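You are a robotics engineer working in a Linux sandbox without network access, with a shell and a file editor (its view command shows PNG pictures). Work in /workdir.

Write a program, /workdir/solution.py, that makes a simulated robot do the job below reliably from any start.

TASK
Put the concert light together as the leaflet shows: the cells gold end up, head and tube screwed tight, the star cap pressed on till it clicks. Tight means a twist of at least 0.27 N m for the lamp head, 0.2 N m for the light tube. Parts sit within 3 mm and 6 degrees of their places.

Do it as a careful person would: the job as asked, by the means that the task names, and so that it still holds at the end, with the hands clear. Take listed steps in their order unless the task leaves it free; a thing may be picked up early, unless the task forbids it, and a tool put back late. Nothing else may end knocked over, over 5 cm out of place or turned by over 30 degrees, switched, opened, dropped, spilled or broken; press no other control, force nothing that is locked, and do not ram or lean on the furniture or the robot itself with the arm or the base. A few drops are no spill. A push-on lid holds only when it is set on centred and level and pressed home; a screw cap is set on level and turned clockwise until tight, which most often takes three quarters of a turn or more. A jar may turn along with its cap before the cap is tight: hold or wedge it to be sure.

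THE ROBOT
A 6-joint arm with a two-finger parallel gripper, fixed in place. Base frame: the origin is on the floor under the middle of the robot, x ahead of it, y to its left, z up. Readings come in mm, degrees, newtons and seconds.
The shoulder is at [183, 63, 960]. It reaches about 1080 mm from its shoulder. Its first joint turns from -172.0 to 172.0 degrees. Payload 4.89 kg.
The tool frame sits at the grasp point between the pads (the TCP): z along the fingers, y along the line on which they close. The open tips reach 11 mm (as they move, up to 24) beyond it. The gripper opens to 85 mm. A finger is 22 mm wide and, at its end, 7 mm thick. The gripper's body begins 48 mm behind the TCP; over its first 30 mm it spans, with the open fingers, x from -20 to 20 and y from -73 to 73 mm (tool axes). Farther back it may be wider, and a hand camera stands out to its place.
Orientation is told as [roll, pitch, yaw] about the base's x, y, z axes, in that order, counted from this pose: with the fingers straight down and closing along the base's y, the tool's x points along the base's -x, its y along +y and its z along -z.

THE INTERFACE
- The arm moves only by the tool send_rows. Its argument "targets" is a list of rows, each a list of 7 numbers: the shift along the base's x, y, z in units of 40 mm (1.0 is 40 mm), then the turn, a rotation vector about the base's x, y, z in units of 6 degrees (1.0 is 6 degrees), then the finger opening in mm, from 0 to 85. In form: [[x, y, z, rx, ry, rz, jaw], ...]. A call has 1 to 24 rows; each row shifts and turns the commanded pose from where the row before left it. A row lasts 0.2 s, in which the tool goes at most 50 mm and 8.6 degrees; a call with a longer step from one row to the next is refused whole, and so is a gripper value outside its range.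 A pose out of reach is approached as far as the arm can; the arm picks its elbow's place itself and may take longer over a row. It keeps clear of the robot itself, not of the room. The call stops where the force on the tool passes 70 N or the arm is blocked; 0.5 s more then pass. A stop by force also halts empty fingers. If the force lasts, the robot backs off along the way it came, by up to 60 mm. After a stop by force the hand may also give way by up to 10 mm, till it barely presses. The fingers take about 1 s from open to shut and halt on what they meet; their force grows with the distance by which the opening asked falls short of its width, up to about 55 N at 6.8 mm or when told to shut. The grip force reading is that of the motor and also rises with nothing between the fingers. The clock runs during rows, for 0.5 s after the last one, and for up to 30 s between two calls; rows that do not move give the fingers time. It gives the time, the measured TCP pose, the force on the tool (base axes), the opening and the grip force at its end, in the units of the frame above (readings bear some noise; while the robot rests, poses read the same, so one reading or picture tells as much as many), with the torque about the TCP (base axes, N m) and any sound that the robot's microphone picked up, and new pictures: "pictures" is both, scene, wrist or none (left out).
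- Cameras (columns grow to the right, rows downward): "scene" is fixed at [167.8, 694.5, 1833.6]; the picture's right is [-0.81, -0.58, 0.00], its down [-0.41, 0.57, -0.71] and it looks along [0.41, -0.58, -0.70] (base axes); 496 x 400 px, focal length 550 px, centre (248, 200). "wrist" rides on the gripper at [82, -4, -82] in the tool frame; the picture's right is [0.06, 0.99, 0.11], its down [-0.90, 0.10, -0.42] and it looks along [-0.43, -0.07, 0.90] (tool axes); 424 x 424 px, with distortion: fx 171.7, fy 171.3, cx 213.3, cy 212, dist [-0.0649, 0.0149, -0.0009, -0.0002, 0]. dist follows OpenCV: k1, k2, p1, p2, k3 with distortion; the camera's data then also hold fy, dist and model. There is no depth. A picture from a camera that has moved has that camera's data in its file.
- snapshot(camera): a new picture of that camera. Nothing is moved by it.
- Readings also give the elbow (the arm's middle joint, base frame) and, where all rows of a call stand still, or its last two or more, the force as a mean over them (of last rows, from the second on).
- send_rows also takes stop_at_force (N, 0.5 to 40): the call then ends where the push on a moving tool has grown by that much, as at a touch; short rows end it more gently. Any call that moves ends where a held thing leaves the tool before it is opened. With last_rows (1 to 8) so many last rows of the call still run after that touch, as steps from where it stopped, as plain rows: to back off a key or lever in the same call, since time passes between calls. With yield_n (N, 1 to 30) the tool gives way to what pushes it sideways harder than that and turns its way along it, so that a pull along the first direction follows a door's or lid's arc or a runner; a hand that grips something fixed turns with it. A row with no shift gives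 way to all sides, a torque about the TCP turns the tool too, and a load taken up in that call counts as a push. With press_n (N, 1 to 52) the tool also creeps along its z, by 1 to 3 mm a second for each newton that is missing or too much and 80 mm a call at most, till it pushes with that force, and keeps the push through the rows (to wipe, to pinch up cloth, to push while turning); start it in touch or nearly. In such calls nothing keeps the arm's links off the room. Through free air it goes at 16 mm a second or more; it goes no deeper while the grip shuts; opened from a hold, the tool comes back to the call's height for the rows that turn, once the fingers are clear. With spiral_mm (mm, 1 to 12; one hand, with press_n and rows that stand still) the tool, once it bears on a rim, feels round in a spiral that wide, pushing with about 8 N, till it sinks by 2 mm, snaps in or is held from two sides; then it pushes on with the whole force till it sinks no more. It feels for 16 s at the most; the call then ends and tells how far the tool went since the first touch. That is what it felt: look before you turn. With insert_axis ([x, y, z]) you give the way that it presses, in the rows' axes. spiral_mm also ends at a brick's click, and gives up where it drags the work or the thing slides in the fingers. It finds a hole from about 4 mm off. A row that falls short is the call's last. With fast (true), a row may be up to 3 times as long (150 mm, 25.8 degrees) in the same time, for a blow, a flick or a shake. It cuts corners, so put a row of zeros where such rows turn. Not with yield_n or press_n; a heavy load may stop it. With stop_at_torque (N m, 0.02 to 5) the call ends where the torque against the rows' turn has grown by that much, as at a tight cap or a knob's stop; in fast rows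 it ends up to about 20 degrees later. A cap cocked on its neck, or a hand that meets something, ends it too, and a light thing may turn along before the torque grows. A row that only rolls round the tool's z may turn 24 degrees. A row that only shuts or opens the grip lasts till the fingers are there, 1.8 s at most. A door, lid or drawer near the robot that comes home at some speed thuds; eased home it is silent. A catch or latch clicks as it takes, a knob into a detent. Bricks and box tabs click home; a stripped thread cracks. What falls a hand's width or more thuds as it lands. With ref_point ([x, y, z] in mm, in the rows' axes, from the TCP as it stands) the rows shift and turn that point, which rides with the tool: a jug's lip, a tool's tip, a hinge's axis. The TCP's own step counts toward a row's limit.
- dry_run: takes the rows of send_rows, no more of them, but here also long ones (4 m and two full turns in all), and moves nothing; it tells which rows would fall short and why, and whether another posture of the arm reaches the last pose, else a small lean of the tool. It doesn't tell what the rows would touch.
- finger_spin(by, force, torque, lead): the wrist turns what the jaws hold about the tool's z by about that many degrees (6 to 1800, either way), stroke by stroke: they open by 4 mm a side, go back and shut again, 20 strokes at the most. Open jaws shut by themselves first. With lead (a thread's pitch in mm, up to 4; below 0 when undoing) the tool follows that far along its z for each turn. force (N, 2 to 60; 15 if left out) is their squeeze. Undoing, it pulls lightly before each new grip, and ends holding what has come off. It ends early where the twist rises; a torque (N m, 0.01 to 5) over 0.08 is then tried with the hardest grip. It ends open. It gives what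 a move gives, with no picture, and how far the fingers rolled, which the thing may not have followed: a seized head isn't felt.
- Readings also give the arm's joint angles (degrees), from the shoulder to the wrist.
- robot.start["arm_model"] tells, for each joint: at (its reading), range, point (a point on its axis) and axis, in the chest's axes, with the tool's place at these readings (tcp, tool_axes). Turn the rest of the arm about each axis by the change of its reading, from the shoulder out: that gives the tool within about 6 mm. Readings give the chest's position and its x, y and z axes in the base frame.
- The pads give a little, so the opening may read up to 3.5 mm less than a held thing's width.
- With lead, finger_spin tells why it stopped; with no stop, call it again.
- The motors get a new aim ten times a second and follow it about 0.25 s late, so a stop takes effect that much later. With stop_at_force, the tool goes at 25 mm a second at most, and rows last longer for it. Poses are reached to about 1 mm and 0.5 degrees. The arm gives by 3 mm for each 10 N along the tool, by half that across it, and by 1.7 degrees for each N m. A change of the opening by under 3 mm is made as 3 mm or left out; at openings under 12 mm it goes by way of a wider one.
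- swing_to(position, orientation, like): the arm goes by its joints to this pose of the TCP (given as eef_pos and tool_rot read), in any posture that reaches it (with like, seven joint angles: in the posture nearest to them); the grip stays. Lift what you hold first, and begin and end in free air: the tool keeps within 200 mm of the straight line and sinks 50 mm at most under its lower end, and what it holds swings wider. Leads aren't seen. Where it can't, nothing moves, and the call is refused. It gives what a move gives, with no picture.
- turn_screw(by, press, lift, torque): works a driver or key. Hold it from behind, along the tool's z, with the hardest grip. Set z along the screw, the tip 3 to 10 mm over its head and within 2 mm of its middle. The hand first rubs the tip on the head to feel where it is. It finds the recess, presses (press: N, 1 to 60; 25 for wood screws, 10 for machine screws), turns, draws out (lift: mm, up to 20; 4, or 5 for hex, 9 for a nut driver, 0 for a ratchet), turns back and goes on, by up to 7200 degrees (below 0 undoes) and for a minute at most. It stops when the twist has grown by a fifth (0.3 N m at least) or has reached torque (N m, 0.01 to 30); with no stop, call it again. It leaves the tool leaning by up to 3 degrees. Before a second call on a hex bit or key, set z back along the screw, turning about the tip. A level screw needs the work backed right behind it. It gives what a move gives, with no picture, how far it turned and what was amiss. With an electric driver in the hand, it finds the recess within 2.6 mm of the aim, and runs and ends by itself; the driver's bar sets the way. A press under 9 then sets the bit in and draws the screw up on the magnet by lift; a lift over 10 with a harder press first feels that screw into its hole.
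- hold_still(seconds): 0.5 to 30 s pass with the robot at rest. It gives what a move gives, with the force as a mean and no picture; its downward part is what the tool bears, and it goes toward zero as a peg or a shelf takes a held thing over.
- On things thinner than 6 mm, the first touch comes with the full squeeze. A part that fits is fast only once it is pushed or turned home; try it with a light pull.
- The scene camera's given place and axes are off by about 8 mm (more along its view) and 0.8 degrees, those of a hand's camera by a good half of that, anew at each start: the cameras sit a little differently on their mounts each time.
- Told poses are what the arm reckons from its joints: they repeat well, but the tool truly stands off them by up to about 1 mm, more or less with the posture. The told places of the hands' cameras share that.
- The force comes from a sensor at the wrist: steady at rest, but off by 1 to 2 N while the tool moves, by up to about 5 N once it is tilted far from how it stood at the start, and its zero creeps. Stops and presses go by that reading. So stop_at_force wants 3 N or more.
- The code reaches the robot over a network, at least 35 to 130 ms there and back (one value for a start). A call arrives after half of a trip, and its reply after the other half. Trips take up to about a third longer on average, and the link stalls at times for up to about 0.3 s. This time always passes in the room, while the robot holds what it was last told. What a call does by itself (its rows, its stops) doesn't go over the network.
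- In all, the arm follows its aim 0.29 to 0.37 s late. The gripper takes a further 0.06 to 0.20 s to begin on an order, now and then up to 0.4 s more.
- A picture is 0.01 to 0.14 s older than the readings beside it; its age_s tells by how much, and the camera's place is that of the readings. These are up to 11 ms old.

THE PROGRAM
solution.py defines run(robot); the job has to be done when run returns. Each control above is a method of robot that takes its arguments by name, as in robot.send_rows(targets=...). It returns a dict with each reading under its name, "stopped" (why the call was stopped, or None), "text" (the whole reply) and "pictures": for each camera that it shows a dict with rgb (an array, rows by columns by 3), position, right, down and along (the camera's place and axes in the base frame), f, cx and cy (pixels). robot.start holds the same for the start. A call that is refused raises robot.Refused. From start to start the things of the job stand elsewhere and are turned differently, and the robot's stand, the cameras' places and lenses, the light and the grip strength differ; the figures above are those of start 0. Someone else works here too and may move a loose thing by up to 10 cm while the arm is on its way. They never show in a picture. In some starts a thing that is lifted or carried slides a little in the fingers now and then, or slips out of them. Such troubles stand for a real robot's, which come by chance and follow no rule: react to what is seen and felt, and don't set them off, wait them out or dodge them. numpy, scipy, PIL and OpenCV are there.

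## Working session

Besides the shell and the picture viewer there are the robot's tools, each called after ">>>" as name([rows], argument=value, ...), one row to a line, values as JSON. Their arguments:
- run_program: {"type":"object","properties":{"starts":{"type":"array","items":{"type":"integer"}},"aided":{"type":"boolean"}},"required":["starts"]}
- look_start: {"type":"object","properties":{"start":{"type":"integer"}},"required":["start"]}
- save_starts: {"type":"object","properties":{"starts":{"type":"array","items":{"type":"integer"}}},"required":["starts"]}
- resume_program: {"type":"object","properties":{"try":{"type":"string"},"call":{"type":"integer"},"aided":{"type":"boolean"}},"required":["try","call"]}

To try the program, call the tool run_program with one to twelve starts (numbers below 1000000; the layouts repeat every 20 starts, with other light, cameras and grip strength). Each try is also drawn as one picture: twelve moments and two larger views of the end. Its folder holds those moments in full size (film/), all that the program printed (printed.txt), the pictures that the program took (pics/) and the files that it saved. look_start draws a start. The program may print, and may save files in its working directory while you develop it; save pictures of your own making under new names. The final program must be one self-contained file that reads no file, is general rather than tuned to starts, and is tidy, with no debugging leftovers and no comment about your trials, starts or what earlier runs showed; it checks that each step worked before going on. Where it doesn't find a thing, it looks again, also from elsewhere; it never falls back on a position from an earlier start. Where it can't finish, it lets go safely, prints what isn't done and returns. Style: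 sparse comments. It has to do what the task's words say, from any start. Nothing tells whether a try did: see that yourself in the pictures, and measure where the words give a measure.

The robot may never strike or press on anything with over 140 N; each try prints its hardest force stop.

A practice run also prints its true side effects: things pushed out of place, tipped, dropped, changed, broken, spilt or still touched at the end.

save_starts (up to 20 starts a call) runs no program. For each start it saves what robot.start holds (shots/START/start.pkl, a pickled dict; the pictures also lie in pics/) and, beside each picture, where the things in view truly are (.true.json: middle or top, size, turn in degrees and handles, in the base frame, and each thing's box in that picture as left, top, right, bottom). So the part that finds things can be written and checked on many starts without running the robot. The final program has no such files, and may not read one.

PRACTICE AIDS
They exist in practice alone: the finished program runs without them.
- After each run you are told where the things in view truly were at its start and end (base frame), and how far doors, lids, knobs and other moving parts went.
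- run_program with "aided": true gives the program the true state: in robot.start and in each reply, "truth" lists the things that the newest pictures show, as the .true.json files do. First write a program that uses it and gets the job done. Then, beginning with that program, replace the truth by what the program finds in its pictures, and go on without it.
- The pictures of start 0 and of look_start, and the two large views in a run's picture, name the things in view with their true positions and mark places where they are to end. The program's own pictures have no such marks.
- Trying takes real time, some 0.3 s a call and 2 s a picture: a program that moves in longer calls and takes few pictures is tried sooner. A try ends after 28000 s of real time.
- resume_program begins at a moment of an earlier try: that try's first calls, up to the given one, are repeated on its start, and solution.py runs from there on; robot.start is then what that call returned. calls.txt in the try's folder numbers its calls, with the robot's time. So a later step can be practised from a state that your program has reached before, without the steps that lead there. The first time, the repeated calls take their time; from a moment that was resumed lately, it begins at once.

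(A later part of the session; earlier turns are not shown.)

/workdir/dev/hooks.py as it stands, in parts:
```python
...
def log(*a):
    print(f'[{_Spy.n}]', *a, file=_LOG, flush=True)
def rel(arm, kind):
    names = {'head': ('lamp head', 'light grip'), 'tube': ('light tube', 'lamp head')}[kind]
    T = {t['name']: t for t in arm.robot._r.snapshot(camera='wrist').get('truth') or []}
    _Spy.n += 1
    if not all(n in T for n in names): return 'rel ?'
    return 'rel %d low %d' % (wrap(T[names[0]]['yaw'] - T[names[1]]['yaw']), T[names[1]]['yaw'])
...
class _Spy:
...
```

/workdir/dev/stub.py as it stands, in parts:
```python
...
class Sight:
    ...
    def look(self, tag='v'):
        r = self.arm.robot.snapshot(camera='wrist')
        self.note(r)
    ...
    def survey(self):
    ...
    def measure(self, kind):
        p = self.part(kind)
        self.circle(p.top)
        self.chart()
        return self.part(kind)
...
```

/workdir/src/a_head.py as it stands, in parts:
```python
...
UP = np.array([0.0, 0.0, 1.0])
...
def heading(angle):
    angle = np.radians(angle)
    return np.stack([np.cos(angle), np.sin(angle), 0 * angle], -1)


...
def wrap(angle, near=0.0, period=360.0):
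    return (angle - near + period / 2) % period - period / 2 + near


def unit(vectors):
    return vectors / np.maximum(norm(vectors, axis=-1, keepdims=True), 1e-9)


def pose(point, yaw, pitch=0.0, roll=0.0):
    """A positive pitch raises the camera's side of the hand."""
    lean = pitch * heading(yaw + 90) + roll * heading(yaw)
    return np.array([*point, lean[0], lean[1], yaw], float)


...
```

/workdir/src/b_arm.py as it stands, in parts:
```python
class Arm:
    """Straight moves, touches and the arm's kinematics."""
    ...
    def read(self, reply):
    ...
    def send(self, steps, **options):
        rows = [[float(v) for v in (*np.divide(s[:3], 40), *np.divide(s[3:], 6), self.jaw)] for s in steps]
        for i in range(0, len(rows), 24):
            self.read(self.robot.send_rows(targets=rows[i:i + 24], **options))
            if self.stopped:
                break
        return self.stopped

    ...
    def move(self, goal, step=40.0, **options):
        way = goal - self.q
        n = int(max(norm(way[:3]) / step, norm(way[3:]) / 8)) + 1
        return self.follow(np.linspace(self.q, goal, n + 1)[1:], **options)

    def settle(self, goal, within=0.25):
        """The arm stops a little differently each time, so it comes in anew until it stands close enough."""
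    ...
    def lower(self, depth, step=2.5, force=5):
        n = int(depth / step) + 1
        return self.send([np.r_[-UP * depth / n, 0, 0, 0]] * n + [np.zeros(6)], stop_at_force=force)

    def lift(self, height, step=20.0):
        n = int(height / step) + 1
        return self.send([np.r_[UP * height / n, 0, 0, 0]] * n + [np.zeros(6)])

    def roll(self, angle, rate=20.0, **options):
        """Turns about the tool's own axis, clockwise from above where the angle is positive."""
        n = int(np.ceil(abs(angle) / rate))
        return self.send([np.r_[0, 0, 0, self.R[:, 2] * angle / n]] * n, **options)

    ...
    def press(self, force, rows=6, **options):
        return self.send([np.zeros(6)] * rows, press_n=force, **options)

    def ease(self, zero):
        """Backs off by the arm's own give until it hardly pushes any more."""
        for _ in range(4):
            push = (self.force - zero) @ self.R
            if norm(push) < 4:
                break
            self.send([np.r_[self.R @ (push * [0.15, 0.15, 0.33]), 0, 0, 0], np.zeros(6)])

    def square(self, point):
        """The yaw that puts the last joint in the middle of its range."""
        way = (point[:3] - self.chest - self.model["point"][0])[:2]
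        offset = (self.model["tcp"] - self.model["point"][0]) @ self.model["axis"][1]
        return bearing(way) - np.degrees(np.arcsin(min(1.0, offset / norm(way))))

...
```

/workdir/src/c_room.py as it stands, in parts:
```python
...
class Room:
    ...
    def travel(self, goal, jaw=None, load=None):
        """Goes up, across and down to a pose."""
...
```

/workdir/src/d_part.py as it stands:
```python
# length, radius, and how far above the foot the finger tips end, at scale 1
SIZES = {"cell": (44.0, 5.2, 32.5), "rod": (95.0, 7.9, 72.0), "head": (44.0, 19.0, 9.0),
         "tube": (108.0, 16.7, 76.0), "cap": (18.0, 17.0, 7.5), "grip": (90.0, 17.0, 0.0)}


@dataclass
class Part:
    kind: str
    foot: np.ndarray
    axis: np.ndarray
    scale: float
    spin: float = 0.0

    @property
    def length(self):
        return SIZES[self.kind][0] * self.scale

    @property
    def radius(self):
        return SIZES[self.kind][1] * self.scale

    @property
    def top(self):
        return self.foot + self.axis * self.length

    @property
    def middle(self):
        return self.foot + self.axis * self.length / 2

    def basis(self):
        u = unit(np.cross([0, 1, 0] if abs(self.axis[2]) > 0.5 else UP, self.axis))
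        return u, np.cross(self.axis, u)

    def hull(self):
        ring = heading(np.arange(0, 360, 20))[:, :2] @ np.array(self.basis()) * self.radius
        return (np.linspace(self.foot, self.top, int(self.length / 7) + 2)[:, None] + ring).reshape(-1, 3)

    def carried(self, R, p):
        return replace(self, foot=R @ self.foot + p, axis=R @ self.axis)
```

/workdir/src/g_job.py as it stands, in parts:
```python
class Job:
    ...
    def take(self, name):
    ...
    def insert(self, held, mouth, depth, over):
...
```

```bash
cd /workdir && grep -E "pressed to" runs/034_start6/log.txt | head -3; awk '$1>=209 && $1<=219' runs/034_start6/moves.txt | cut -c1-135|sed 's/fit_head.//'; cat > dev/t4.py <<'EOF'
def screwtest(arm, press):
    kind = 'head'
    T = {t['name']: t for t in arm.robot._r.snapshot(camera='wrist')['truth']}; _Spy.n += 1
    c = np.array(T['lamp head']['centre']) - UP * 4
    log('start', rel(arm, kind))
    y0 = arm.square(c) + 150
    q = pose(c + UP * 11, y0)
    tw = lambda: round(-(arm.torque - zero[1]) @ arm.R[:, 2], 2)
    for rep in range(5):
        arm.grip(52)
        arm.roll(arm.q[5] - y0)
        arm.settle(q, 0.5)
        zero = arm.force, arm.torque
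        arm.grip(0)
        if rep == 4: break
        arm.press(press)
        arm.roll(300, 15, press_n=press); log('stroke', tw(), rel(arm, kind))
        arm.ease(zero[0])
    pivot = c - UP * 86
    side = heading(arm.q[5] + 40)
    for k in range(8):
        for _ in range(14):
            if -(arm.force - zero[0]) @ unit(side - arm.R[:, 2] * (side @ arm.R[:, 2])) > 8 or norm(arm.q[3:5]) > 10: break
            arm.send([np.r_[0, 0, 0, np.cross(UP, side) * 1.0], np.zeros(6)], ref_point=list(pivot - arm.p), press_n=30)
        arm.roll(15, 3, press_n=30)
        log('lean', round(norm(arm.q[3:5]), 1), ((arm.force - zero[0]) @ arm.R).round(), 'tw', tw(), rel(arm, kind))
    arm.move(pose(q[:3], arm.q[5]), step=4)
    arm.ease(zero[0])
    arm.grip(60); arm.lift(100); log(rel(arm, kind))

def run(robot):
    job = Job(robot); arm = job.arm
    if arm.opening < 45 and arm.opening > 30:
        arm.jaw = 30
        return screwtest(arm, 8)
    if arm.opening < 5:
        arm.jaw = 0
        arm.press(52, 10); log('pressed', arm.p); arm.lift(60)
    job.sight.circle = lambda top: (job.room.travel(pose(top + UP * 100, 0), 85), job.sight.look())
    job.sight.survey()
    grip = job.sight.measure("grip")
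    job.insert(job.take("head"), grip.top, 8 * grip.scale, 13)
    screwtest(arm, 30)
EOF
sed -i 's/norm(way\[3:\]) \/ 8)) + 1/(norm(way[3:5]) + abs(way[5])) \/ 8)) + 1/' src/b_arm.py
cat src/a_head.py src/b_arm.py src/c_room.py src/d_part.py dev/stub.py src/g_job.py dev/t4.py dev/hooks.py > solution.py
```

```text
[74]   pressed to -0.5
[121]   pressed to -0.6
[170]   pressed to -0.6
209 insert.lower 293.6 [631.4, -193.1, 851.1] [-0.2, 0.0, -16.5] F [0.2, 0.6, 1.0] T [-0.07, 0.0, 0.01] o 37.2 ['stopped in ro
211 screw.regrip.grip 295.1 [631.4, -193.1, 851.1] [-0.2, 0.0, -16.5] F [0.1, 0.6, 0.6] T [-0.1, -0.01, 0.01] o 51.1 
212 screw.regrip.roll 297.4 [631.5, -193.2, 851.2] [0.2, 0.0, 118.6] F [0.0, 1.2, 0.5] T [-0.16, -0.01, 0.03] o 51.1 
213 screw.regrip.settle.follow 298.9 [632.2, -192.9, 849.4] [-0.1, 0.0, 118.7] F [-0.1, 0.6, 0.2] T [-0.08, -0.03, 0.01] o 51.
214 screw.regrip.grip 300.3 [632.2, -192.9, 849.5] [-0.1, 0.0, 118.7] F [-0.3, 0.5, 0.0] T [-0.08, -0.03, 0.02] o 37.2 
215 screw.press 302.3 [632.7, -193.4, 849.2] [-0.1, 0.1, 118.6] F [-5.7, 2.3, 31.2] T [0.06, 0.28, 0.02] o 37.2 
216 screw.roll 307.1 [632.4, -193.8, 847.7] [-0.1, 0.0, 178.6] F [-5.3, 3.4, 27.8] T [0.02, 0.36, 0.04] o 36.7 
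218 screw.ease 308.4 [632.2, -193.5, 847.8] [0.1, 0.0, 178.5] F [-1.2, 0.4, 7.2] T [-0.14, 0.04, 0.02] o 36.7 
219 screw.ease 309.6 [631.8, -192.6, 847.9] [0.2, 0.1, 178.5] F [-0.1, 0.4, 3.3] T [-0.13, 0.02, 0.02] o 36.7 
```

>>> resume_program(try="034_start6", call=209, aided=true)

```text
start 6: the program ran to its end; ended at 409 s after 74 calls; force stops 0; side effects: none; picture: runs/036_start6/film.png
truly, at the start (base frame, mm): slim cell middle [566.0, -13.0, 761.0], turned -122.0 degrees; slim cell middle [544.0, -45.0, 761.0], turned 80.0 degrees; slim cell middle [523.0, -78.0, 761.0], turned 67.0 degrees; glitter rod middle [500.0, -113.0, 786.0], turned 98.0 degrees; lamp head middle [820.0, -413.0, 757.0], turned 82.0 degrees; light tube middle [583.0, -546.0, 752.0], turned -43.0 degrees; star cap middle [526.0, -254.0, 744.0], turned -48.0 degrees
truly, at the end (base frame, mm): glitter rod middle [500.0, -113.0, 786.0], turned 98.0 degrees; lamp head middle [632.0, -192.0, 838.0], turned -105.0 degrees; light tube middle [583.0, -546.0, 752.0], turned -43.0 degrees; star cap middle [526.0, -254.0, 744.0], turned -48.0 degrees; light grip middle [632.0, -192.0, 784.0], turned -115.0 degrees; cell holder middle [533.0, -62.0, 746.0], turned -124.0 degrees; leaflet middle [937.0, -129.0, 858.0], turned -107.0 degrees
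```

>>> run_program(starts=[6], aided=true)

```text
start 6: the program ran to its end; ended at 201 s after 139 calls; force stops 0; side effects: none; picture: runs/037_start6/film.png
truly, at the start (base frame, mm): slim cell middle [566.0, -13.0, 761.0], turned -122.0 degrees; slim cell middle [544.0, -45.0, 761.0], turned 80.0 degrees; slim cell middle [523.0, -78.0, 761.0], turned 67.0 degrees; glitter rod middle [500.0, -113.0, 786.0], turned 98.0 degrees; lamp head middle [820.0, -413.0, 757.0], turned 82.0 degrees; light tube middle [583.0, -546.0, 752.0], turned -43.0 degrees; star cap middle [526.0, -254.0, 744.0], turned -48.0 degrees
truly, at the end (base frame, mm): slim cell middle [566.0, -13.0, 761.0], turned -122.0 degrees; slim cell middle [544.0, -45.0, 761.0], turned 80.0 degrees; slim cell middle [523.0, -78.0, 761.0], turned 67.0 degrees; glitter rod middle [500.0, -113.0, 786.0], turned 98.0 degrees; lamp head middle [633.0, -192.0, 838.0], turned -46.0 degrees; light tube middle [583.0, -546.0, 752.0], turned -43.0 degrees; star cap middle [526.0, -254.0, 744.0], turned -48.0 degrees; light grip middle [633.0, -192.0, 784.0], turned -69.0 degrees; cell holder middle [533.0, -62.0, 746.0], turned -124.0 degrees; leaflet middle [937.0, -129.0, 858.0], turned -107.0 degrees
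```

```bash
cd /workdir && grep -hv "in hand" runs/036_start6/log.txt runs/037_start6/log.txt
```

```text
[2] start rel -170 low -92
[10] stroke 0.02 rel -102 low -100
[18] stroke 0.02 rel -37 low -105
[26] stroke 0.04 rel 33 low -115
[36] stroke 0.04 rel 23 low -45
[53] lean 9.4 [  8.  -6. -28.] tw 0.17 rel 15 low -49
[55] lean 9.9 [  6.  -9. -28.] tw 0.41 rel 9 low -53
[57] lean 9.7 [  1.  -9. -28.] tw 0.46 rel 9 low -67
[59] lean 10.0 [ -4. -11. -29.] tw 0.44 rel 6 low -76
[61] lean 10.0 [-10. -12. -27.] tw 0.47 rel 6 low -84
[63] lean 9.5 [-10.  -9. -26.] tw 0.49 rel 6 low -88
[65] lean 9.3 [-11.  -3. -29.] tw 0.36 rel 4 low -95
[67] lean 9.5 [ -9.  -2. -28.] tw 0.53 rel 1 low -106
[74] rel 10 low -115
[74] cpu 0
[57]   sunk head -0.1 of 7.9 off [0.34 0.03]
[62]   sunk head 7.9 of 7.9 off [-0.21  0.02]
[65] start rel -163 low -94
[73] stroke 0.04 rel -103 low -94
[82] stroke 0.06 rel -42 low -94
[91] stroke 0.21 rel 35 low -111
[100] stroke 0.2 rel 24 low -40
[116] lean 8.2 [ 11.  -6. -27.] tw 0.54 rel 24 low -52
[118] lean 8.3 [  6.  -6. -29.] tw 0.28 rel 23 low -66
[121] lean 9.6 [ -1. -15. -26.] tw 0.63 rel 24 low -68
[123] lean 10.1 [-12. -21. -26.] tw 0.81 rel 23 low -69
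[125] lean 10.1 [-26. -23. -27.] tw 1.05 rel 23 low -70
[127] lean 10.3 [-36. -23. -28.] tw 1.24 rel 23 low -70
[129] lean 10.7 [-52. -23. -24.] tw 1.25 rel 24 low -71
[131] lean 11.0 [-37.  -4. -31.] tw 0.53 rel 24 low -68
[139] rel 23 low -69
[139] cpu 2
```

```bash
cd /workdir && python3 - <<'EOF'
s=open('dev/t4.py').read()
s=s.replace("""        arm.press(52, 10); log('pressed', arm.p); arm.lift(60)
""","""        arm.lift(20)
        g = [t for t in robot._r.snapshot(camera='wrist')['truth'] if t['name'] == 'light grip'][0]; _Spy.n += 1
        for k in range(3):
            a = g['yaw'] + 90 + 120 * k
            q = pose(np.array([*g['centre'][:2], g['foot_top_z'][1] + 12 + 23.5 + 8]) + 15 * heading(a), wrap(a, -30, 180))
            arm.move(q); arm.settle(q); arm.lower(14); z = arm.p[2]
            arm.press(52, 12); log('pressed', z, arm.p[2] - z); arm.lift(30)
        arm.lift(60)
""")
open('dev/t4.py','w').write(s)
EOF
cat src/a_head.py src/b_arm.py src/c_room.py src/d_part.py dev/stub.py src/g_job.py dev/t4.py dev/hooks.py > solution.py
```

```text
(no output)
```

>>> resume_program(try="034_start6", call=170, aided=true)

```text
start 6: the program ran to its end; ended at 474 s after 158 calls; force stops 0; side effects: none; picture: runs/038_start6/film.png
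truly, at the start (base frame, mm): slim cell middle [566.0, -13.0, 761.0], turned -122.0 degrees; slim cell middle [544.0, -45.0, 761.0], turned 80.0 degrees; slim cell middle [523.0, -78.0, 761.0], turned 67.0 degrees; glitter rod middle [500.0, -113.0, 786.0], turned 98.0 degrees; lamp head middle [820.0, -413.0, 757.0], turned 82.0 degrees; light tube middle [583.0, -546.0, 752.0], turned -43.0 degrees; star cap middle [526.0, -254.0, 744.0], turned -48.0 degrees
truly, at the end (base frame, mm): glitter rod middle [500.0, -113.0, 786.0], turned 98.0 degrees; lamp head middle [632.0, -192.0, 838.0], turned -89.0 degrees; light tube middle [583.0, -546.0, 752.0], turned -43.0 degrees; star cap middle [526.0, -254.0, 744.0], turned -48.0 degrees; light grip middle [632.0, -192.0, 784.0], turned -96.0 degrees; cell holder middle [533.0, -62.0, 746.0], turned -124.0 degrees; leaflet middle [937.0, -129.0, 858.0], turned -107.0 degrees
```

```bash
cd /workdir && grep -hv "in hand" runs/038_start6/log.txt
```

```text
[5] pressed 863.0 -0.8999999999999773
[10] pressed 863.1 -0.6000000000000227
[21] pressed 863.1 -1.0
[74]   sunk head -0.5 of 7.9 off [ 0.05 -0.11]
[80]   sunk head 7.6 of 7.9 off [-0.6   0.37]
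[83] start rel -169 low -91
[90] stroke 0.01 rel -108 low -92
[100] stroke 0.04 rel -47 low -93
[109] stroke 0.17 rel 24 low -103
[119] stroke 0.19 rel 18 low -36
[135] lean 8.5 [  9.  -6. -27.] tw 0.26 rel 11 low -41
[137] lean 9.2 [  7.  -6. -27.] tw 0.39 rel 8 low -51
[140] lean 10.9 [  3. -13. -28.] tw 0.36 rel 7 low -61
[142] lean 10.7 [ -2. -13. -28.] tw 0.47 rel 6 low -68
[144] lean 10.7 [ -8. -15. -26.] tw 0.49 rel 4 low -71
[146] lean 11.1 [-14. -15. -28.] tw 0.57 rel 3 low -78
[148] lean 11.2 [-17.  -8. -27.] tw 0.47 rel 0 low -85
[150] lean 11.7 [-16.  -3. -25.] tw 0.35 rel 0 low -90
[158] rel 7 low -96
[158] cpu 2
```

```bash
cd /workdir && cat > dev/t5.py <<'EOF'
def run(robot):
    arm = Arm(robot)
    if arm.opening < 5:
        arm.jaw = 0
        arm.lift(30); arm.grip(24)
        T = robot._r.snapshot(camera='wrist')['truth']
        t = min([t for t in T if t['name'] == 'slim cell'], key=lambda t: norm(t['centre'] - arm.p))
        q = pose([*t['centre'][:2], t['foot_top_z'][1] + 14], arm.q[5])
        arm.move(q, step=5); arm.settle(q); arm.grip(0)
        for k in range(8):
            arm.lift(1.5); log('pull', arm.p, arm.force)
        arm.lift(40, 5)
        log([(t['name'], t['foot_top_z']) for t in robot._r.snapshot(camera='wrist')['truth'] if t['name'] in ('slim cell', 'light grip')])
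        return
    arm.jaw = 0
    arm.lift(9)
    q = pose(arm.p, arm.square(arm.p) + 150)
    for rep in range(3):
        arm.grip(52); arm.roll(arm.q[5] - q[5]); arm.settle(q, 0.5)
        zero = arm.force, arm.torque
        arm.grip(0); arm.press(52)
        for k in range(3):
            arm.roll(100, 10, press_n=52); log('stroke', round(-(arm.torque - zero[1]) @ arm.R[:, 2], 2), rel(arm, 'head'))
        arm.ease(zero[0]); log('eased', rel(arm, 'head'))
EOF
cat src/a_head.py src/b_arm.py dev/t5.py dev/hooks.py > solution.py
```

```text
(no output)
```

>>> resume_program(try="034_start6", call=244, aided=true)

```text
start 6: the program ran to its end; ended at 433 s after 47 calls; force stops 0; side effects: wr head is still touched; picture: runs/039_start6/film.png
truly, at the start (base frame, mm): slim cell middle [566.0, -13.0, 761.0], turned -122.0 degrees; slim cell middle [544.0, -45.0, 761.0], turned 80.0 degrees; slim cell middle [523.0, -78.0, 761.0], turned 67.0 degrees; glitter rod middle [500.0, -113.0, 786.0], turned 98.0 degrees; lamp head middle [820.0, -413.0, 757.0], turned 82.0 degrees; light tube middle [583.0, -546.0, 752.0], turned -43.0 degrees; star cap middle [526.0, -254.0, 744.0], turned -48.0 degrees
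truly, at the end (base frame, mm): glitter rod middle [500.0, -113.0, 786.0], turned 98.0 degrees; lamp head middle [633.0, -192.0, 838.0], turned -134.0 degrees; star cap middle [526.0, -254.0, 744.0], turned -48.0 degrees; light grip middle [632.0, -192.0, 784.0], turned -130.0 degrees; cell holder middle [533.0, -62.0, 746.0], turned -124.0 degrees; leaflet middle [937.0, -129.0, 858.0], turned -107.0 degrees
```

>>> resume_program(try="034_start6", call=74, aided=true)

```text
start 6: the program ran to its end; ended at 119 s after 15 calls; force stops 0; side effects: wr cell0 is still touched; picture: runs/040_start6/film.png
truly, at the start (base frame, mm): slim cell middle [566.0, -13.0, 761.0], turned -122.0 degrees; slim cell middle [544.0, -45.0, 761.0], turned 80.0 degrees; slim cell middle [523.0, -78.0, 761.0], turned 67.0 degrees; glitter rod middle [500.0, -113.0, 786.0], turned 98.0 degrees; lamp head middle [820.0, -413.0, 757.0], turned 82.0 degrees; light tube middle [583.0, -546.0, 752.0], turned -43.0 degrees; star cap middle [526.0, -254.0, 744.0], turned -48.0 degrees
truly, at the end (base frame, mm): slim cell middle [640.0, -192.0, 870.0], turned -164.0 degrees; slim cell middle [544.0, -45.0, 761.0], turned 80.0 degrees; slim cell middle [523.0, -78.0, 761.0], turned 67.0 degrees; glitter rod middle [500.0, -113.0, 786.0], turned 98.0 degrees; lamp head middle [820.0, -413.0, 757.0], turned 82.0 degrees; light tube middle [583.0, -546.0, 752.0], turned -43.0 degrees; star cap middle [526.0, -254.0, 744.0], turned -48.0 degrees; light grip middle [632.0, -192.0, 784.0], turned -92.0 degrees; cell holder middle [533.0, -62.0, 746.0], turned -124.0 degrees; leaflet middle [937.0, -129.0, 858.0], turned -107.0 degrees
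```

>>> resume_program(try="029_start12", call=81, aided=true)

```text
start 12: the program ran to its end; ended at 132 s after 15 calls; force stops 0; side effects: wr cell0 is still touched; picture: runs/041_start12/film.png
truly, at the start (base frame, mm): slim cell middle [456.0, -14.0, 773.0], turned 72.0 degrees; slim cell middle [460.0, -54.0, 773.0], turned 126.0 degrees; slim cell middle [464.0, -94.0, 773.0], turned 56.0 degrees; glitter rod middle [469.0, -135.0, 798.0], turned -21.0 degrees; lamp head middle [561.0, -347.0, 769.0], turned -147.0 degrees; light tube middle [604.0, -430.0, 763.0], turned -157.0 degrees; star cap middle [488.0, -517.0, 756.0], turned 3.0 degrees; cell holder middle [462.0, -74.0, 758.0], turned -84.0 degrees; leaflet middle [757.0, -179.0, 871.0], turned -89.0 degrees
truly, at the end (base frame, mm): slim cell middle [599.0, -209.0, 883.0], turned 114.0 degrees; slim cell middle [460.0, -54.0, 773.0], turned 126.0 degrees; slim cell middle [464.0, -94.0, 773.0], turned 56.0 degrees; glitter rod middle [469.0, -135.0, 798.0], turned -21.0 degrees; lamp head middle [561.0, -347.0, 769.0], turned -147.0 degrees; light tube middle [604.0, -430.0, 763.0], turned -157.0 degrees; star cap middle [488.0, -517.0, 756.0], turned 3.0 degrees; light grip middle [591.0, -209.0, 796.0], turned -89.0 degrees; leaflet middle [757.0, -179.0, 871.0], turned -89.0 degrees; cell holder middle [462.0, -74.0, 758.0], turned -84.0 degrees
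```

```bash
cd /workdir && cat runs/039_*/log.txt runs/040_*/log.txt runs/041_*/log.txt
```

```text
[8] stroke 0.36 rel 9 low -124
[10] stroke 0.27 rel 8 low 137
[12] stroke 0.29 rel 7 low 37
[16] eased rel 10 low 34
[24] stroke 0.27 rel 3 low -58
[26] stroke 0.21 rel 2 low -151
[28] stroke 0.2 rel 1 low 133
[32] eased rel 3 low 131
[39] stroke 0.28 rel -3 low 42
[41] stroke 0.25 rel -2 low -46
[43] stroke 0.35 rel -8 low -126
[47] eased rel -4 low -130
[47] cpu 0
[5] pull [ 640.  -193.1  854.8] [0.2 0.3 0.3]
[6] pull [ 639.9 -192.9  856.7] [-0.2  0.3  0.5]
[7] pull [ 640.2 -193.   857.9] [0.3 0.4 0.4]
[8] pull [ 640.  -192.9  859.9] [-0.2  0.4  0.5]
[9] pull [ 640.  -193.1  861. ] [0.1 0.7 0. ]
[10] pull [ 640.1 -192.9  862.7] [0.  0.9 0. ]
[11] pull [ 640.1 -193.   863.9] [ 0.1  0.5 -0.1]
[12] pull [ 640.  -193.1  865.8] [-0.1  0.3 -0.3]
[13] [('slim cell', [848.0, 892.0]), ('slim cell', [739.0, 783.0]), ('slim cell', [739.0, 783.0]), ('light grip', [739.0, 828.0])]
[13] cpu 0
[5] pull [ 599.2 -209.   868.6] [0.1 0.2 0.2]
[6] pull [ 599.1 -209.1  869.5] [ 0.3  0.3 -0.1]
[7] pull [ 598.9 -209.   871.5] [-0.2 -0.3 -0.8]
[8] pull [ 599.1 -209.1  872.7] [-0.2 -0.5 -0.5]
[9] pull [ 599.2 -209.1  874.6] [-0.4 -0.4 -0.6]
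[10] pull [ 599.  -209.   875.5] [ 0.  -0.2 -0.9]
[11] pull [ 599.  -209.1  877.7] [ 0.  -0.4 -0.6]
[12] pull [ 599.3 -209.1  878.8] [-0.3  0.  -0.7]
[13] [('slim cell', [861.0, 905.0]), ('slim cell', [751.0, 795.0]), ('slim cell', [751.0, 795.0]), ('light grip', [751.0, 841.0])]
[13] cpu 0
```

```bash
cd /workdir && ls && wc -l src/* dev/*.py && cat src/a_head.py src/b_arm.py
```

```text
dev
pics
runs
shots
solution.py
src
start0
   58 src/a_head.py
  110 src/b_arm.py
   62 src/c_room.py
   41 src/d_part.py
  230 src/g_job.py
   72 dev/ba0.py
   65 dev/base.py
   97 dev/headtest.py
   44 dev/hooks.py
   20 dev/layouts.py
   15 dev/mont.py
  100 dev/stub.py
   15 dev/summ.py
   28 dev/t1.py
   16 dev/t2.py
   21 dev/t3.py
   50 dev/t4.py
   24 dev/t5.py
   18 dev/turns.py
   90 dev/undo.py
   12 dev/vis0.py
 1188 total
"""Puts the concert light together: cells, lamp head, glitter rod, light tube, star cap.

Lengths are in mm, angles in degrees. A pose is (x, y, z, lean about x, lean about y, yaw).
"""
from dataclasses import dataclass, replace

import cv2
import numpy as np
from numpy.linalg import norm
from scipy.optimize import least_squares
from scipy.sparse import coo_matrix
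from scipy.sparse.csgraph import connected_components
from scipy.spatial import cKDTree
from scipy.spatial.transform import Rotation

UP = np.array([0.0, 0.0, 1.0])
DOWNWARD = np.diag([-1.0, 1.0, -1.0])


class Setback(Exception):
    """A step went wrong and may be tried again."""


def turn(vector):
    return Rotation.from_rotvec(np.radians(vector)).as_matrix()


def heading(angle):
    angle = np.radians(angle)
    return np.stack([np.cos(angle), np.sin(angle), 0 * angle], -1)


def bearing(vector):
    return np.degrees(np.arctan2(vector[1], vector[0]))


def wrap(angle, near=0.0, period=360.0):
    return (angle - near + period / 2) % period - period / 2 + near


def unit(vectors):
    return vectors / np.maximum(norm(vectors, axis=-1, keepdims=True), 1e-9)


def pose(point, yaw, pitch=0.0, roll=0.0):
    """A positive pitch raises the camera's side of the hand."""
    lean = pitch * heading(yaw + 90) + roll * heading(yaw)
    return np.array([*point, lean[0], lean[1], yaw], float)


def axes(q):
    return turn([q[3], q[4], 0]) @ turn(UP * q[5]) @ DOWNWARD


def shifted(q, shift=(0, 0, 0), yaw=0.0):
    return q + np.array([*shift, 0, 0, yaw])


class Arm:
    """Straight moves, touches and the arm's kinematics."""

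    def __init__(self, robot):
        self.robot = robot
        self.model = {k: np.array(v, float) for k, v in robot.start["arm_model"].items()}
        self.chest = np.array(robot.start["chest position"], float)
        self.jaw = min(85.0, robot.start["opening"])
        self.read(robot.start)

    def read(self, reply):
        self.stopped, self.text = reply.get("stopped"), reply["text"]
        self.opening = reply["opening"]
        self.force, self.torque, self.joints, self.p = (
            np.array(reply[k], float) for k in ("contact_force", "torque", "joint angles", "eef_pos"))
        self.R = Rotation.from_euler("xyz", reply["tool_rot"], degrees=True).as_matrix() @ DOWNWARD
        side = np.cross(-UP, self.R[:, 2])
        lean = unit(side) * np.degrees(np.arctan2(norm(side), -self.R[2, 2]))
        yaw = wrap(bearing(-turn(-lean) @ self.R[:, 0]), self.joints[0] - self.joints[6])
        self.q = np.array([*self.p, lean[0], lean[1], yaw])
        return reply

    def send(self, steps, **options):
        rows = [[float(v) for v in (*np.divide(s[:3], 40), *np.divide(s[3:], 6), self.jaw)] for s in steps]
        for i in range(0, len(rows), 24):
            self.read(self.robot.send_rows(targets=rows[i:i + 24], **options))
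            if self.stopped:
                break
        return self.stopped

    def follow(self, path, rest=1, **options):
        path = [self.q, *path]
        steps = [np.r_[b[:3] - a[:3], Rotation.from_matrix(axes(b) @ axes(a).T).as_rotvec(degrees=True)]
                 for a, b in zip(path, path[1:])]
        return self.send(steps + [np.zeros(6)] * rest, **options)

    def move(self, goal, step=40.0, **options):
        way = goal - self.q
        n = int(max(norm(way[:3]) / step, (norm(way[3:5]) + abs(way[5])) / 8)) + 1
        return self.follow(np.linspace(self.q, goal, n + 1)[1:], **options)

    def settle(self, goal, within=0.25):
        """The arm stops a little differently each time, so it comes in anew until it stands close enough."""
        for k in range(1, 9):
            error = goal - self.q
            if norm(error[:2]) < within + 0.015 * k and abs(error[2]) < 0.8 and norm(error[3:5]) < 0.45:
                break
            aim = self.q + error / (1 if norm(error[:3]) > 1.2 else k)
            self.follow([shifted(aim, UP * 2 + heading(130.0 * k), 2), aim], rest=2)

    def lower(self, depth, step=2.5, force=5):
        n = int(depth / step) + 1
        return self.send([np.r_[-UP * depth / n, 0, 0, 0]] * n + [np.zeros(6)], stop_at_force=force)

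    def lift(self, height, step=20.0):
        n = int(height / step) + 1
        return self.send([np.r_[UP * height / n, 0, 0, 0]] * n + [np.zeros(6)])

    def roll(self, angle, rate=20.0, **options):
        """Turns about the tool's own axis, clockwise from above where the angle is positive."""
        n = int(np.ceil(abs(angle) / rate))
        return self.send([np.r_[0, 0, 0, self.R[:, 2] * angle / n]] * n, **options)

    def grip(self, jaw):
        self.jaw = float(np.clip(jaw, 0, 85))
        self.send([np.zeros(6)])

    def press(self, force, rows=6, **options):
        return self.send([np.zeros(6)] * rows, press_n=force, **options)

    def ease(self, zero):
        """Backs off by the arm's own give until it hardly pushes any more."""
        for _ in range(4):
            push = (self.force - zero) @ self.R
            if norm(push) < 4:
                break
            self.send([np.r_[self.R @ (push * [0.15, 0.15, 0.33]), 0, 0, 0], np.zeros(6)])

    def square(self, point):
        """The yaw that puts the last joint in the middle of its range."""
        way = (point[:3] - self.chest - self.model["point"][0])[:2]
        offset = (self.model["tcp"] - self.model["point"][0]) @ self.model["axis"][1]
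        return bearing(way) - np.degrees(np.arcsin(min(1.0, offset / norm(way))))

    def chain(self, joints):
        R, t, points, spindles = np.eye(3), self.chest, [], []
        for point, axis, angle in zip(self.model["point"], self.model["axis"], joints - self.model["at"]):
            points.append(R @ point + t)
            spindles.append(R @ axis)
            R = R @ turn(axis * angle)
            t = points[-1] - R @ point
        return np.array(points), np.array(spindles), R @ self.model["tcp"] + t, R @ self.model["tool_axes"].T

    def posture(self, q):
        """The joints' places at a pose and the least room left in their ranges, or None if out of reach."""
        first = self.square(q)
        joints = np.array([first, 10, 0, 105, 115, 90, first - q[5]])
        for _ in range(30):
            points, spindles, p, R = self.chain(joints)
            error = np.r_[(q[:3] - p) / 300, Rotation.from_matrix(axes(q) @ R.T).as_rotvec()]
            if norm(error) < 0.003:
                room = np.minimum(joints - self.model["range"][:, 0], self.model["range"][:, 1] - joints)
                room[2] = 70 - abs(joints[5] - 90)
                return points, room.min()
            J = np.r_[np.cross(spindles, p - points).T / 300, spindles.T]
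            change = np.degrees(J.T @ np.linalg.solve(J @ J.T + 1e-3 * np.eye(6), error))
            joints = joints + change * min(1.0, 20 / np.abs(change).max())
        return None
```

```bash
cd /workdir && cat src/c_room.py src/d_part.py dev/stub.py dev/hooks.py
```

```text
def reach_of_tips(opening):
    return float(np.interp(opening, [0, 20, 40, 60, 85], [23.5, 23.2, 21.8, 18.5, 11]))


class Room:
    """What stands on the table, as points that the hand and arm keep away from."""

    def __init__(self, arm):
        self.arm = arm
        self.table = None
        self.solids = {}

    def clearance(self, q, opening, ignore=(), load=None):
        R, half = axes(q), opening / 2
        boxes = [(-11, 11, half, half + 8, 8, 24), (-13, 13, half, half + 17, -16, 8),
                 (-11, 11, -half - 8, -half, 8, 24), (-13, 13, -half - 17, -half, -16, 8),
                 (-20, 20, -half - 36, half + 36, -34, -16), (-20, 20, -75, 75, -80, -34),
                 (-62, 42, -45, 45, -200, -72), (40, 112, -28, 28, -125, -64)]
        low, high = np.array(boxes)[:, 0::2], np.array(boxes)[:, 1::2]
        cloud = np.concatenate([[[0, 0, 0]]] + [v for k, v in self.solids.items() if k not in ignore])
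        local = (cloud - q[:3]) @ R
        local = local[norm(local + [0, 0, 80], axis=1) < 200, None]
        gaps = [norm(np.maximum(0, np.maximum(low - local, local - high)), axis=2).min(initial=60),
                q[2] + np.minimum(low * R[2], high * R[2]).sum(1)[4:].min() - self.table]
        posture = self.arm.posture(q)
        if posture is None or posture[1] < 3:
            return -1.0
        elbow, wrist, offset = posture[0][3:6]
        centre = q[:3] - 242 * R[:, 2]
        links = np.concatenate([np.linspace(elbow, wrist, 10), np.linspace(wrist, offset, 4),
                                np.linspace(offset, centre, 4)])
        tree = cKDTree(cloud)
        gaps += [tree.query(links)[0].min() - 62, links[:, 2].min() - 62 - self.table]
        if load is not None:
            gaps.append(tree.query(load @ R.T + q[:3])[0].min())
        return min(gaps)

    def lowest(self, poses, opening, gap, ignore=(), load=None):
        """By how much these poses have to be raised for all of them to keep that gap."""
        for rise in range(0, 400, 10):
            if all(self.clearance(shifted(q, UP * rise), opening, ignore, load) >= gap for q in poses):
                return rise
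        raise Setback("found no free way for the arm")

    def travel(self, goal, jaw=None, load=None):
        """Goes up, across and down to a pose."""
        arm = self.arm
        jaw = arm.jaw if jaw is None else jaw
        start, end = arm.q.copy(), goal.copy()
        start[2] = end[2] = max(start[2], end[2])
        way = end - start
        path = np.linspace(start, end, int(norm(way[:3]) / 20 + norm(way[3:]) / 12) + 2)
        rise = self.lowest(path, max(jaw, arm.opening), 14, load=load)
        start[2] = end[2] = end[2] + rise
        legs = [start] * bool(start[2] > arm.p[2] + 3) + [end] + [goal] * bool(end[2] > goal[2] + 0.5)
        for leg in legs:
            if leg is end:
                arm.jaw = jaw
            if arm.move(leg, step=40 if load is None else 30):
                raise Setback(f"the arm was stopped on its way ({arm.stopped})")


# length, radius, and how far above the foot the finger tips end, at scale 1
SIZES = {"cell": (44.0, 5.2, 32.5), "rod": (95.0, 7.9, 72.0), "head": (44.0, 19.0, 9.0),
         "tube": (108.0, 16.7, 76.0), "cap": (18.0, 17.0, 7.5), "grip": (90.0, 17.0, 0.0)}


@dataclass
class Part:
    kind: str
    foot: np.ndarray
    axis: np.ndarray
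    scale: float
    spin: float = 0.0

    @property
    def length(self):
        return SIZES[self.kind][0] * self.scale

    @property
    def radius(self):
        return SIZES[self.kind][1] * self.scale

    @property
    def top(self):
        return self.foot + self.axis * self.length

    @property
    def middle(self):
        return self.foot + self.axis * self.length / 2

    def basis(self):
        u = unit(np.cross([0, 1, 0] if abs(self.axis[2]) > 0.5 else UP, self.axis))
        return u, np.cross(self.axis, u)

    def hull(self):
        ring = heading(np.arange(0, 360, 20))[:, :2] @ np.array(self.basis()) * self.radius
        return (np.linspace(self.foot, self.top, int(self.length / 7) + 2)[:, None] + ring).reshape(-1, 3)

    def carried(self, R, p):
        return replace(self, foot=R @ self.foot + p, axis=R @ self.axis)


NAMES = {'cell': 'slim cell', 'rod': 'glitter rod', 'head': 'lamp head', 'tube': 'light tube', 'cap': 'star cap', 'grip': 'light grip'}

class Sight:
    def __init__(self, arm, room):
        self.arm, self.room = arm, room
        self.known = {}
        self.cells = []
        self.scale = 1.0
        self.note(arm.robot.start)
    def note(self, r):
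        self.last = r.get('truth') or []
        for t in self.last:
            self.known[t['name']] = t
    def look(self, tag='v'):
        r = self.arm.robot.snapshot(camera='wrist')
        self.note(r)
    def part(self, kind, t=None):
        t = t or self.known[NAMES[kind]]
        c = np.array(t['centre'])
        lying = (t['tilt'] < 45) if False else (t['foot_top_z'][1] - t['foot_top_z'][0] < 0.6 * SIZES[kind][0] if kind in ('tube', 'rod', 'cell') else t['tilt'] > 45)
        axis = heading(t['yaw'] - 90) if lying else UP
        if not lying: c[2] = (c[2] + sum(t['foot_top_z'])) / 3
        return Part(kind, c - axis * SIZES[kind][0] * self.scale / 2, axis, self.scale, t['yaw'] + 90)
    def chart(self):
        S = self.room.solids
        for k in ('rod', 'head', 'tube', 'cap', 'grip'):
            S[k] = self.part(k).hull()
        t = self.known.get('leaflet') or dict(centre=[1120, 0, 870], size=[420, 200, 270], yaw=-85)
        u, v = heading(t['yaw']), heading(t['yaw'] + 90)
        a, b = np.meshgrid(np.linspace(-.5, .5, 45), np.linspace(-.5, .5, 35))
        S['leaflet'] = np.array(t['centre']) + a.reshape(-1, 1) * u * t['size'][0] + b.reshape(-1, 1) * (v * t['size'][1] + UP * t['size'][2])
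        t = self.known['cell holder']
        u, v = heading(t['yaw']), heading(t['yaw'] + 90)
        a, b = np.meshgrid(np.linspace(-.5, .5, 20), np.linspace(-.5, .5, 7))
        S['rack'] = np.array(t['centre']) + a.reshape(-1, 1) * u * t['size'][0] + b.reshape(-1, 1) * v * t['size'][1] + UP * 11
        g = self.part('grip')
        S['block'] = np.concatenate([g.foot + heading(np.arange(0, 360, 10)) * 50 + UP * h for h in (10, 28)])
    def survey(self):
        for p in ([520, -150, 1150], [600, -400, 1120], [620, 80, 1120]):
            self.room.travel(pose(p, 0, -12), 85); self.arm.send([np.zeros(6)]); self.look()
        self.scale = (max(self.known['light tube']['size']) + max(self.known['glitter rod']['size']) + max(self.known['light grip']['size'])) / (108 + 95 + 90)
        self.room.table = self.known['star cap']['foot_top_z'][0]
        self.chart()
        self.cells = sorted([t for t in self.last if t['name'] == 'slim cell'], key=lambda t: -t['centre'][1])
        for i, t in enumerate(self.cells): self.room.solids[f'cell {i + 1}'] = self.part('cell', t).hull()
        g = self.part('grip').top
        y = self.arm.square(g)
        h = heading(y); s = heading(y + 90)
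        for d, yaw, pitch, roll in ((-90 * h + 50 * UP, 0, -30, 0), (-30 * h + 80 * UP + 80 * s, -10, -10, -22), (20 * h + 80 * UP, 0, 18, 0), (-30 * h + 80 * UP - 80 * s, 10, -10, 22)):
            q = pose(g + d, y + yaw, pitch, roll)
            q[2] += self.room.lowest([q], 85, 20)
            self.room.travel(q); self.arm.send([np.zeros(6)]); self.look()
    def circle(self, top):
        spot = top + UP * 50
        while (self.arm.posture(pose(spot + UP * 60, 0)) or [0, 0])[1] < 15:
            spot = spot - 10 * heading(bearing(spot))
        y = self.arm.square(spot)
        poses = [pose(spot, y + a) for a in ((-110, 0, 110) if self.arm.q[5] < y else (110, 0, -110))]
        rise = self.room.lowest(np.linspace(poses[0], poses[2], 12), 85, 16)
        for q in poses:
            self.room.travel(shifted(q, UP * rise), 85); self.arm.send([np.zeros(6)]); self.look()
    def find(self, name):
        kind = name.split()[0]
        for _ in range(3):
            p = self.part(kind, self.cells[int(name[-1]) - 1] if kind == 'cell' else None)
            self.circle(p.middle + UP * (p.length / 2 if p.axis[2] > .5 else p.radius))
            n = self.again(name, p)
            if n is not None and norm(n.foot - p.foot) < 15:
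                self.chart()
                return n
        raise Setback('not found')
    def again(self, name, p):
        c = [t for t in self.last if t['name'] == NAMES[p.kind]]
        if not c: return None
        t = min(c, key=lambda t: norm(t['centre'] - p.middle))
        if p.kind == 'cell': self.cells[int(name[-1]) - 1] = t
        n = self.part(p.kind, t)
        if norm(n.foot - p.foot) > 2: log('MOVED', name, p.foot, n.foot)
        return n
    def still_there(self, name, p):
        self.look()
        n = self.again(name, p)
        return n is not None and norm(n.foot - p.foot) < 2
    def measure(self, kind):
        p = self.part(kind)
        self.circle(p.top)
        self.chart()
        return self.part(kind)
    def in_hand(self, held):
        self.look()
        w = held.carried(self.arm.R, self.arm.p)
        c = [t for t in self.last if t['name'] == NAMES[held.kind]]
        if not c:
            log('  in hand: unseen'); return held
        t = min(c, key=lambda t: norm(t['centre'] - w.middle))
        d = (t['centre'] - w.middle) @ self.arm.R
        log('  in hand', held.kind, d, 'tilt', t['tilt'], 'SLID' if norm(d) > 1.8 else '')
        return replace(held, foot=held.foot + d * [1, 0, 1]) if norm(d) > 1.8 else held



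# ---- development hooks ----
import pickle as _pk, sys as _sys, time as _time, traceback as _tb
np.set_printoptions(precision=2, suppress=True, linewidth=200)
_LOG = open('log.txt', 'w'); _CALLS = open('moves.txt', 'w')
def log(*a):
    print(f'[{_Spy.n}]', *a, file=_LOG, flush=True)
def rel(arm, kind):
    names = {'head': ('lamp head', 'light grip'), 'tube': ('light tube', 'lamp head')}[kind]
    T = {t['name']: t for t in arm.robot._r.snapshot(camera='wrist').get('truth') or []}
    _Spy.n += 1
    if not all(n in T for n in names): return 'rel ?'
    return 'rel %d low %d' % (wrap(T[names[0]]['yaw'] - T[names[1]]['yaw']), T[names[1]]['yaw'])
_MODEL = {'at': [-2.1, 2.77, 0.0, 91.45, 94.26, 90.01, -2.01], 'range': [[-170.0, 170.0], [-95.0, 112.0], [0.0, 0.0], [2.0, 164.0], [-66.0, 273.0], [-170.0, 170.0], [-175.0, 175.0]], 'point': [[60.0, 0.0, 0.0], [65.1, 137.9, 0.0], [65.1, 137.9, 0.0], [80.8, 6.2, 424.5], [471.4, -8.1, 395.7], [476.1, 118.8, 395.7], [576.1, 115.1, 295.7]], 'axis': [[0.0, 0.0, 1.0], [0.0367, 0.9993, 0.0], [0.0, 0.0, 0.0], [0.0367, 0.9993, 0.0], [-0.0367, -0.9993, 0.0], [-0.9993, 0.0367, -0.0008], [0.0008, -0.0002, -1.0]], 'slides': [False, False, False, False, False, False, False], 'tcp': [576.2, 115.1, 153.7], 'tool_axes': [[-1.0, 0.0016, -0.0008], [0.0016, 1.0, -0.0002], [0.0008, -0.0002, -1.0]]}
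class _Spy:
    n = 0
    def __init__(s, r):
        s._r = r; s.start = dict(r.start); s.start.setdefault('arm_model', _MODEL); s.Refused = r.Refused; s.last = r.start; s.k = 0
    def __getattr__(s, name):
        f = getattr(s._r, name)
        def call(**kw):
            r = f(**kw); _Spy.n += 1
            st = [fr.name for fr in _tb.extract_stack() if fr.filename == _tb.extract_stack()[-1].filename or True]
            st = [n for n in st[st.index('run') + 2:-1] if n not in ('send', 'look', '<lambda>', '<listcomp>')]
            if 'eef_pos' in r:
                s.last = r
                extra = [l[:90] for l in r['text'].split('\n') if l.split(':')[0] not in ('time', 'eef_pos', 'tool_rot', 'contact_force', 'torque', 'opening', 'grasp_force', 'joint angles', 'elbow', 'chest position', 'chest axes', 'mean force', "joints allow a turn about the tool's z of")]
                print(_Spy.n, '.'.join(st), r['time'], r['eef_pos'], r['tool_rot'], 'F', r['contact_force'], 'T', r['torque'], 'o', r['opening'], extra or '', file=_CALLS, flush=True)
                for l in extra:
                    if l.startswith('heard'): log('   ', l)
            if 'wrist' in (r.get('pictures') or {}):
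                _pk.dump(dict(pic=r['pictures']['wrist'], p=np.array(s.last['eef_pos']), R=Rotation.from_euler('xyz', s.last['tool_rot'], degrees=True).as_matrix() @ DOWNWARD,
                              truth=r.get('truth'), opening=s.last['opening'], stack=st, call=_Spy.n), open(f"{s.k:03d}_{'.'.join(st[:3])}.pkl", 'wb'))
                s.k += 1
                _Spy.truth = r.get('truth')
            return r
        return call
_run = run
def run(robot):
    t = _time.process_time()
    try:
        _run(_Spy(robot))
    finally:
        log('cpu', round(_time.process_time() - t))
```

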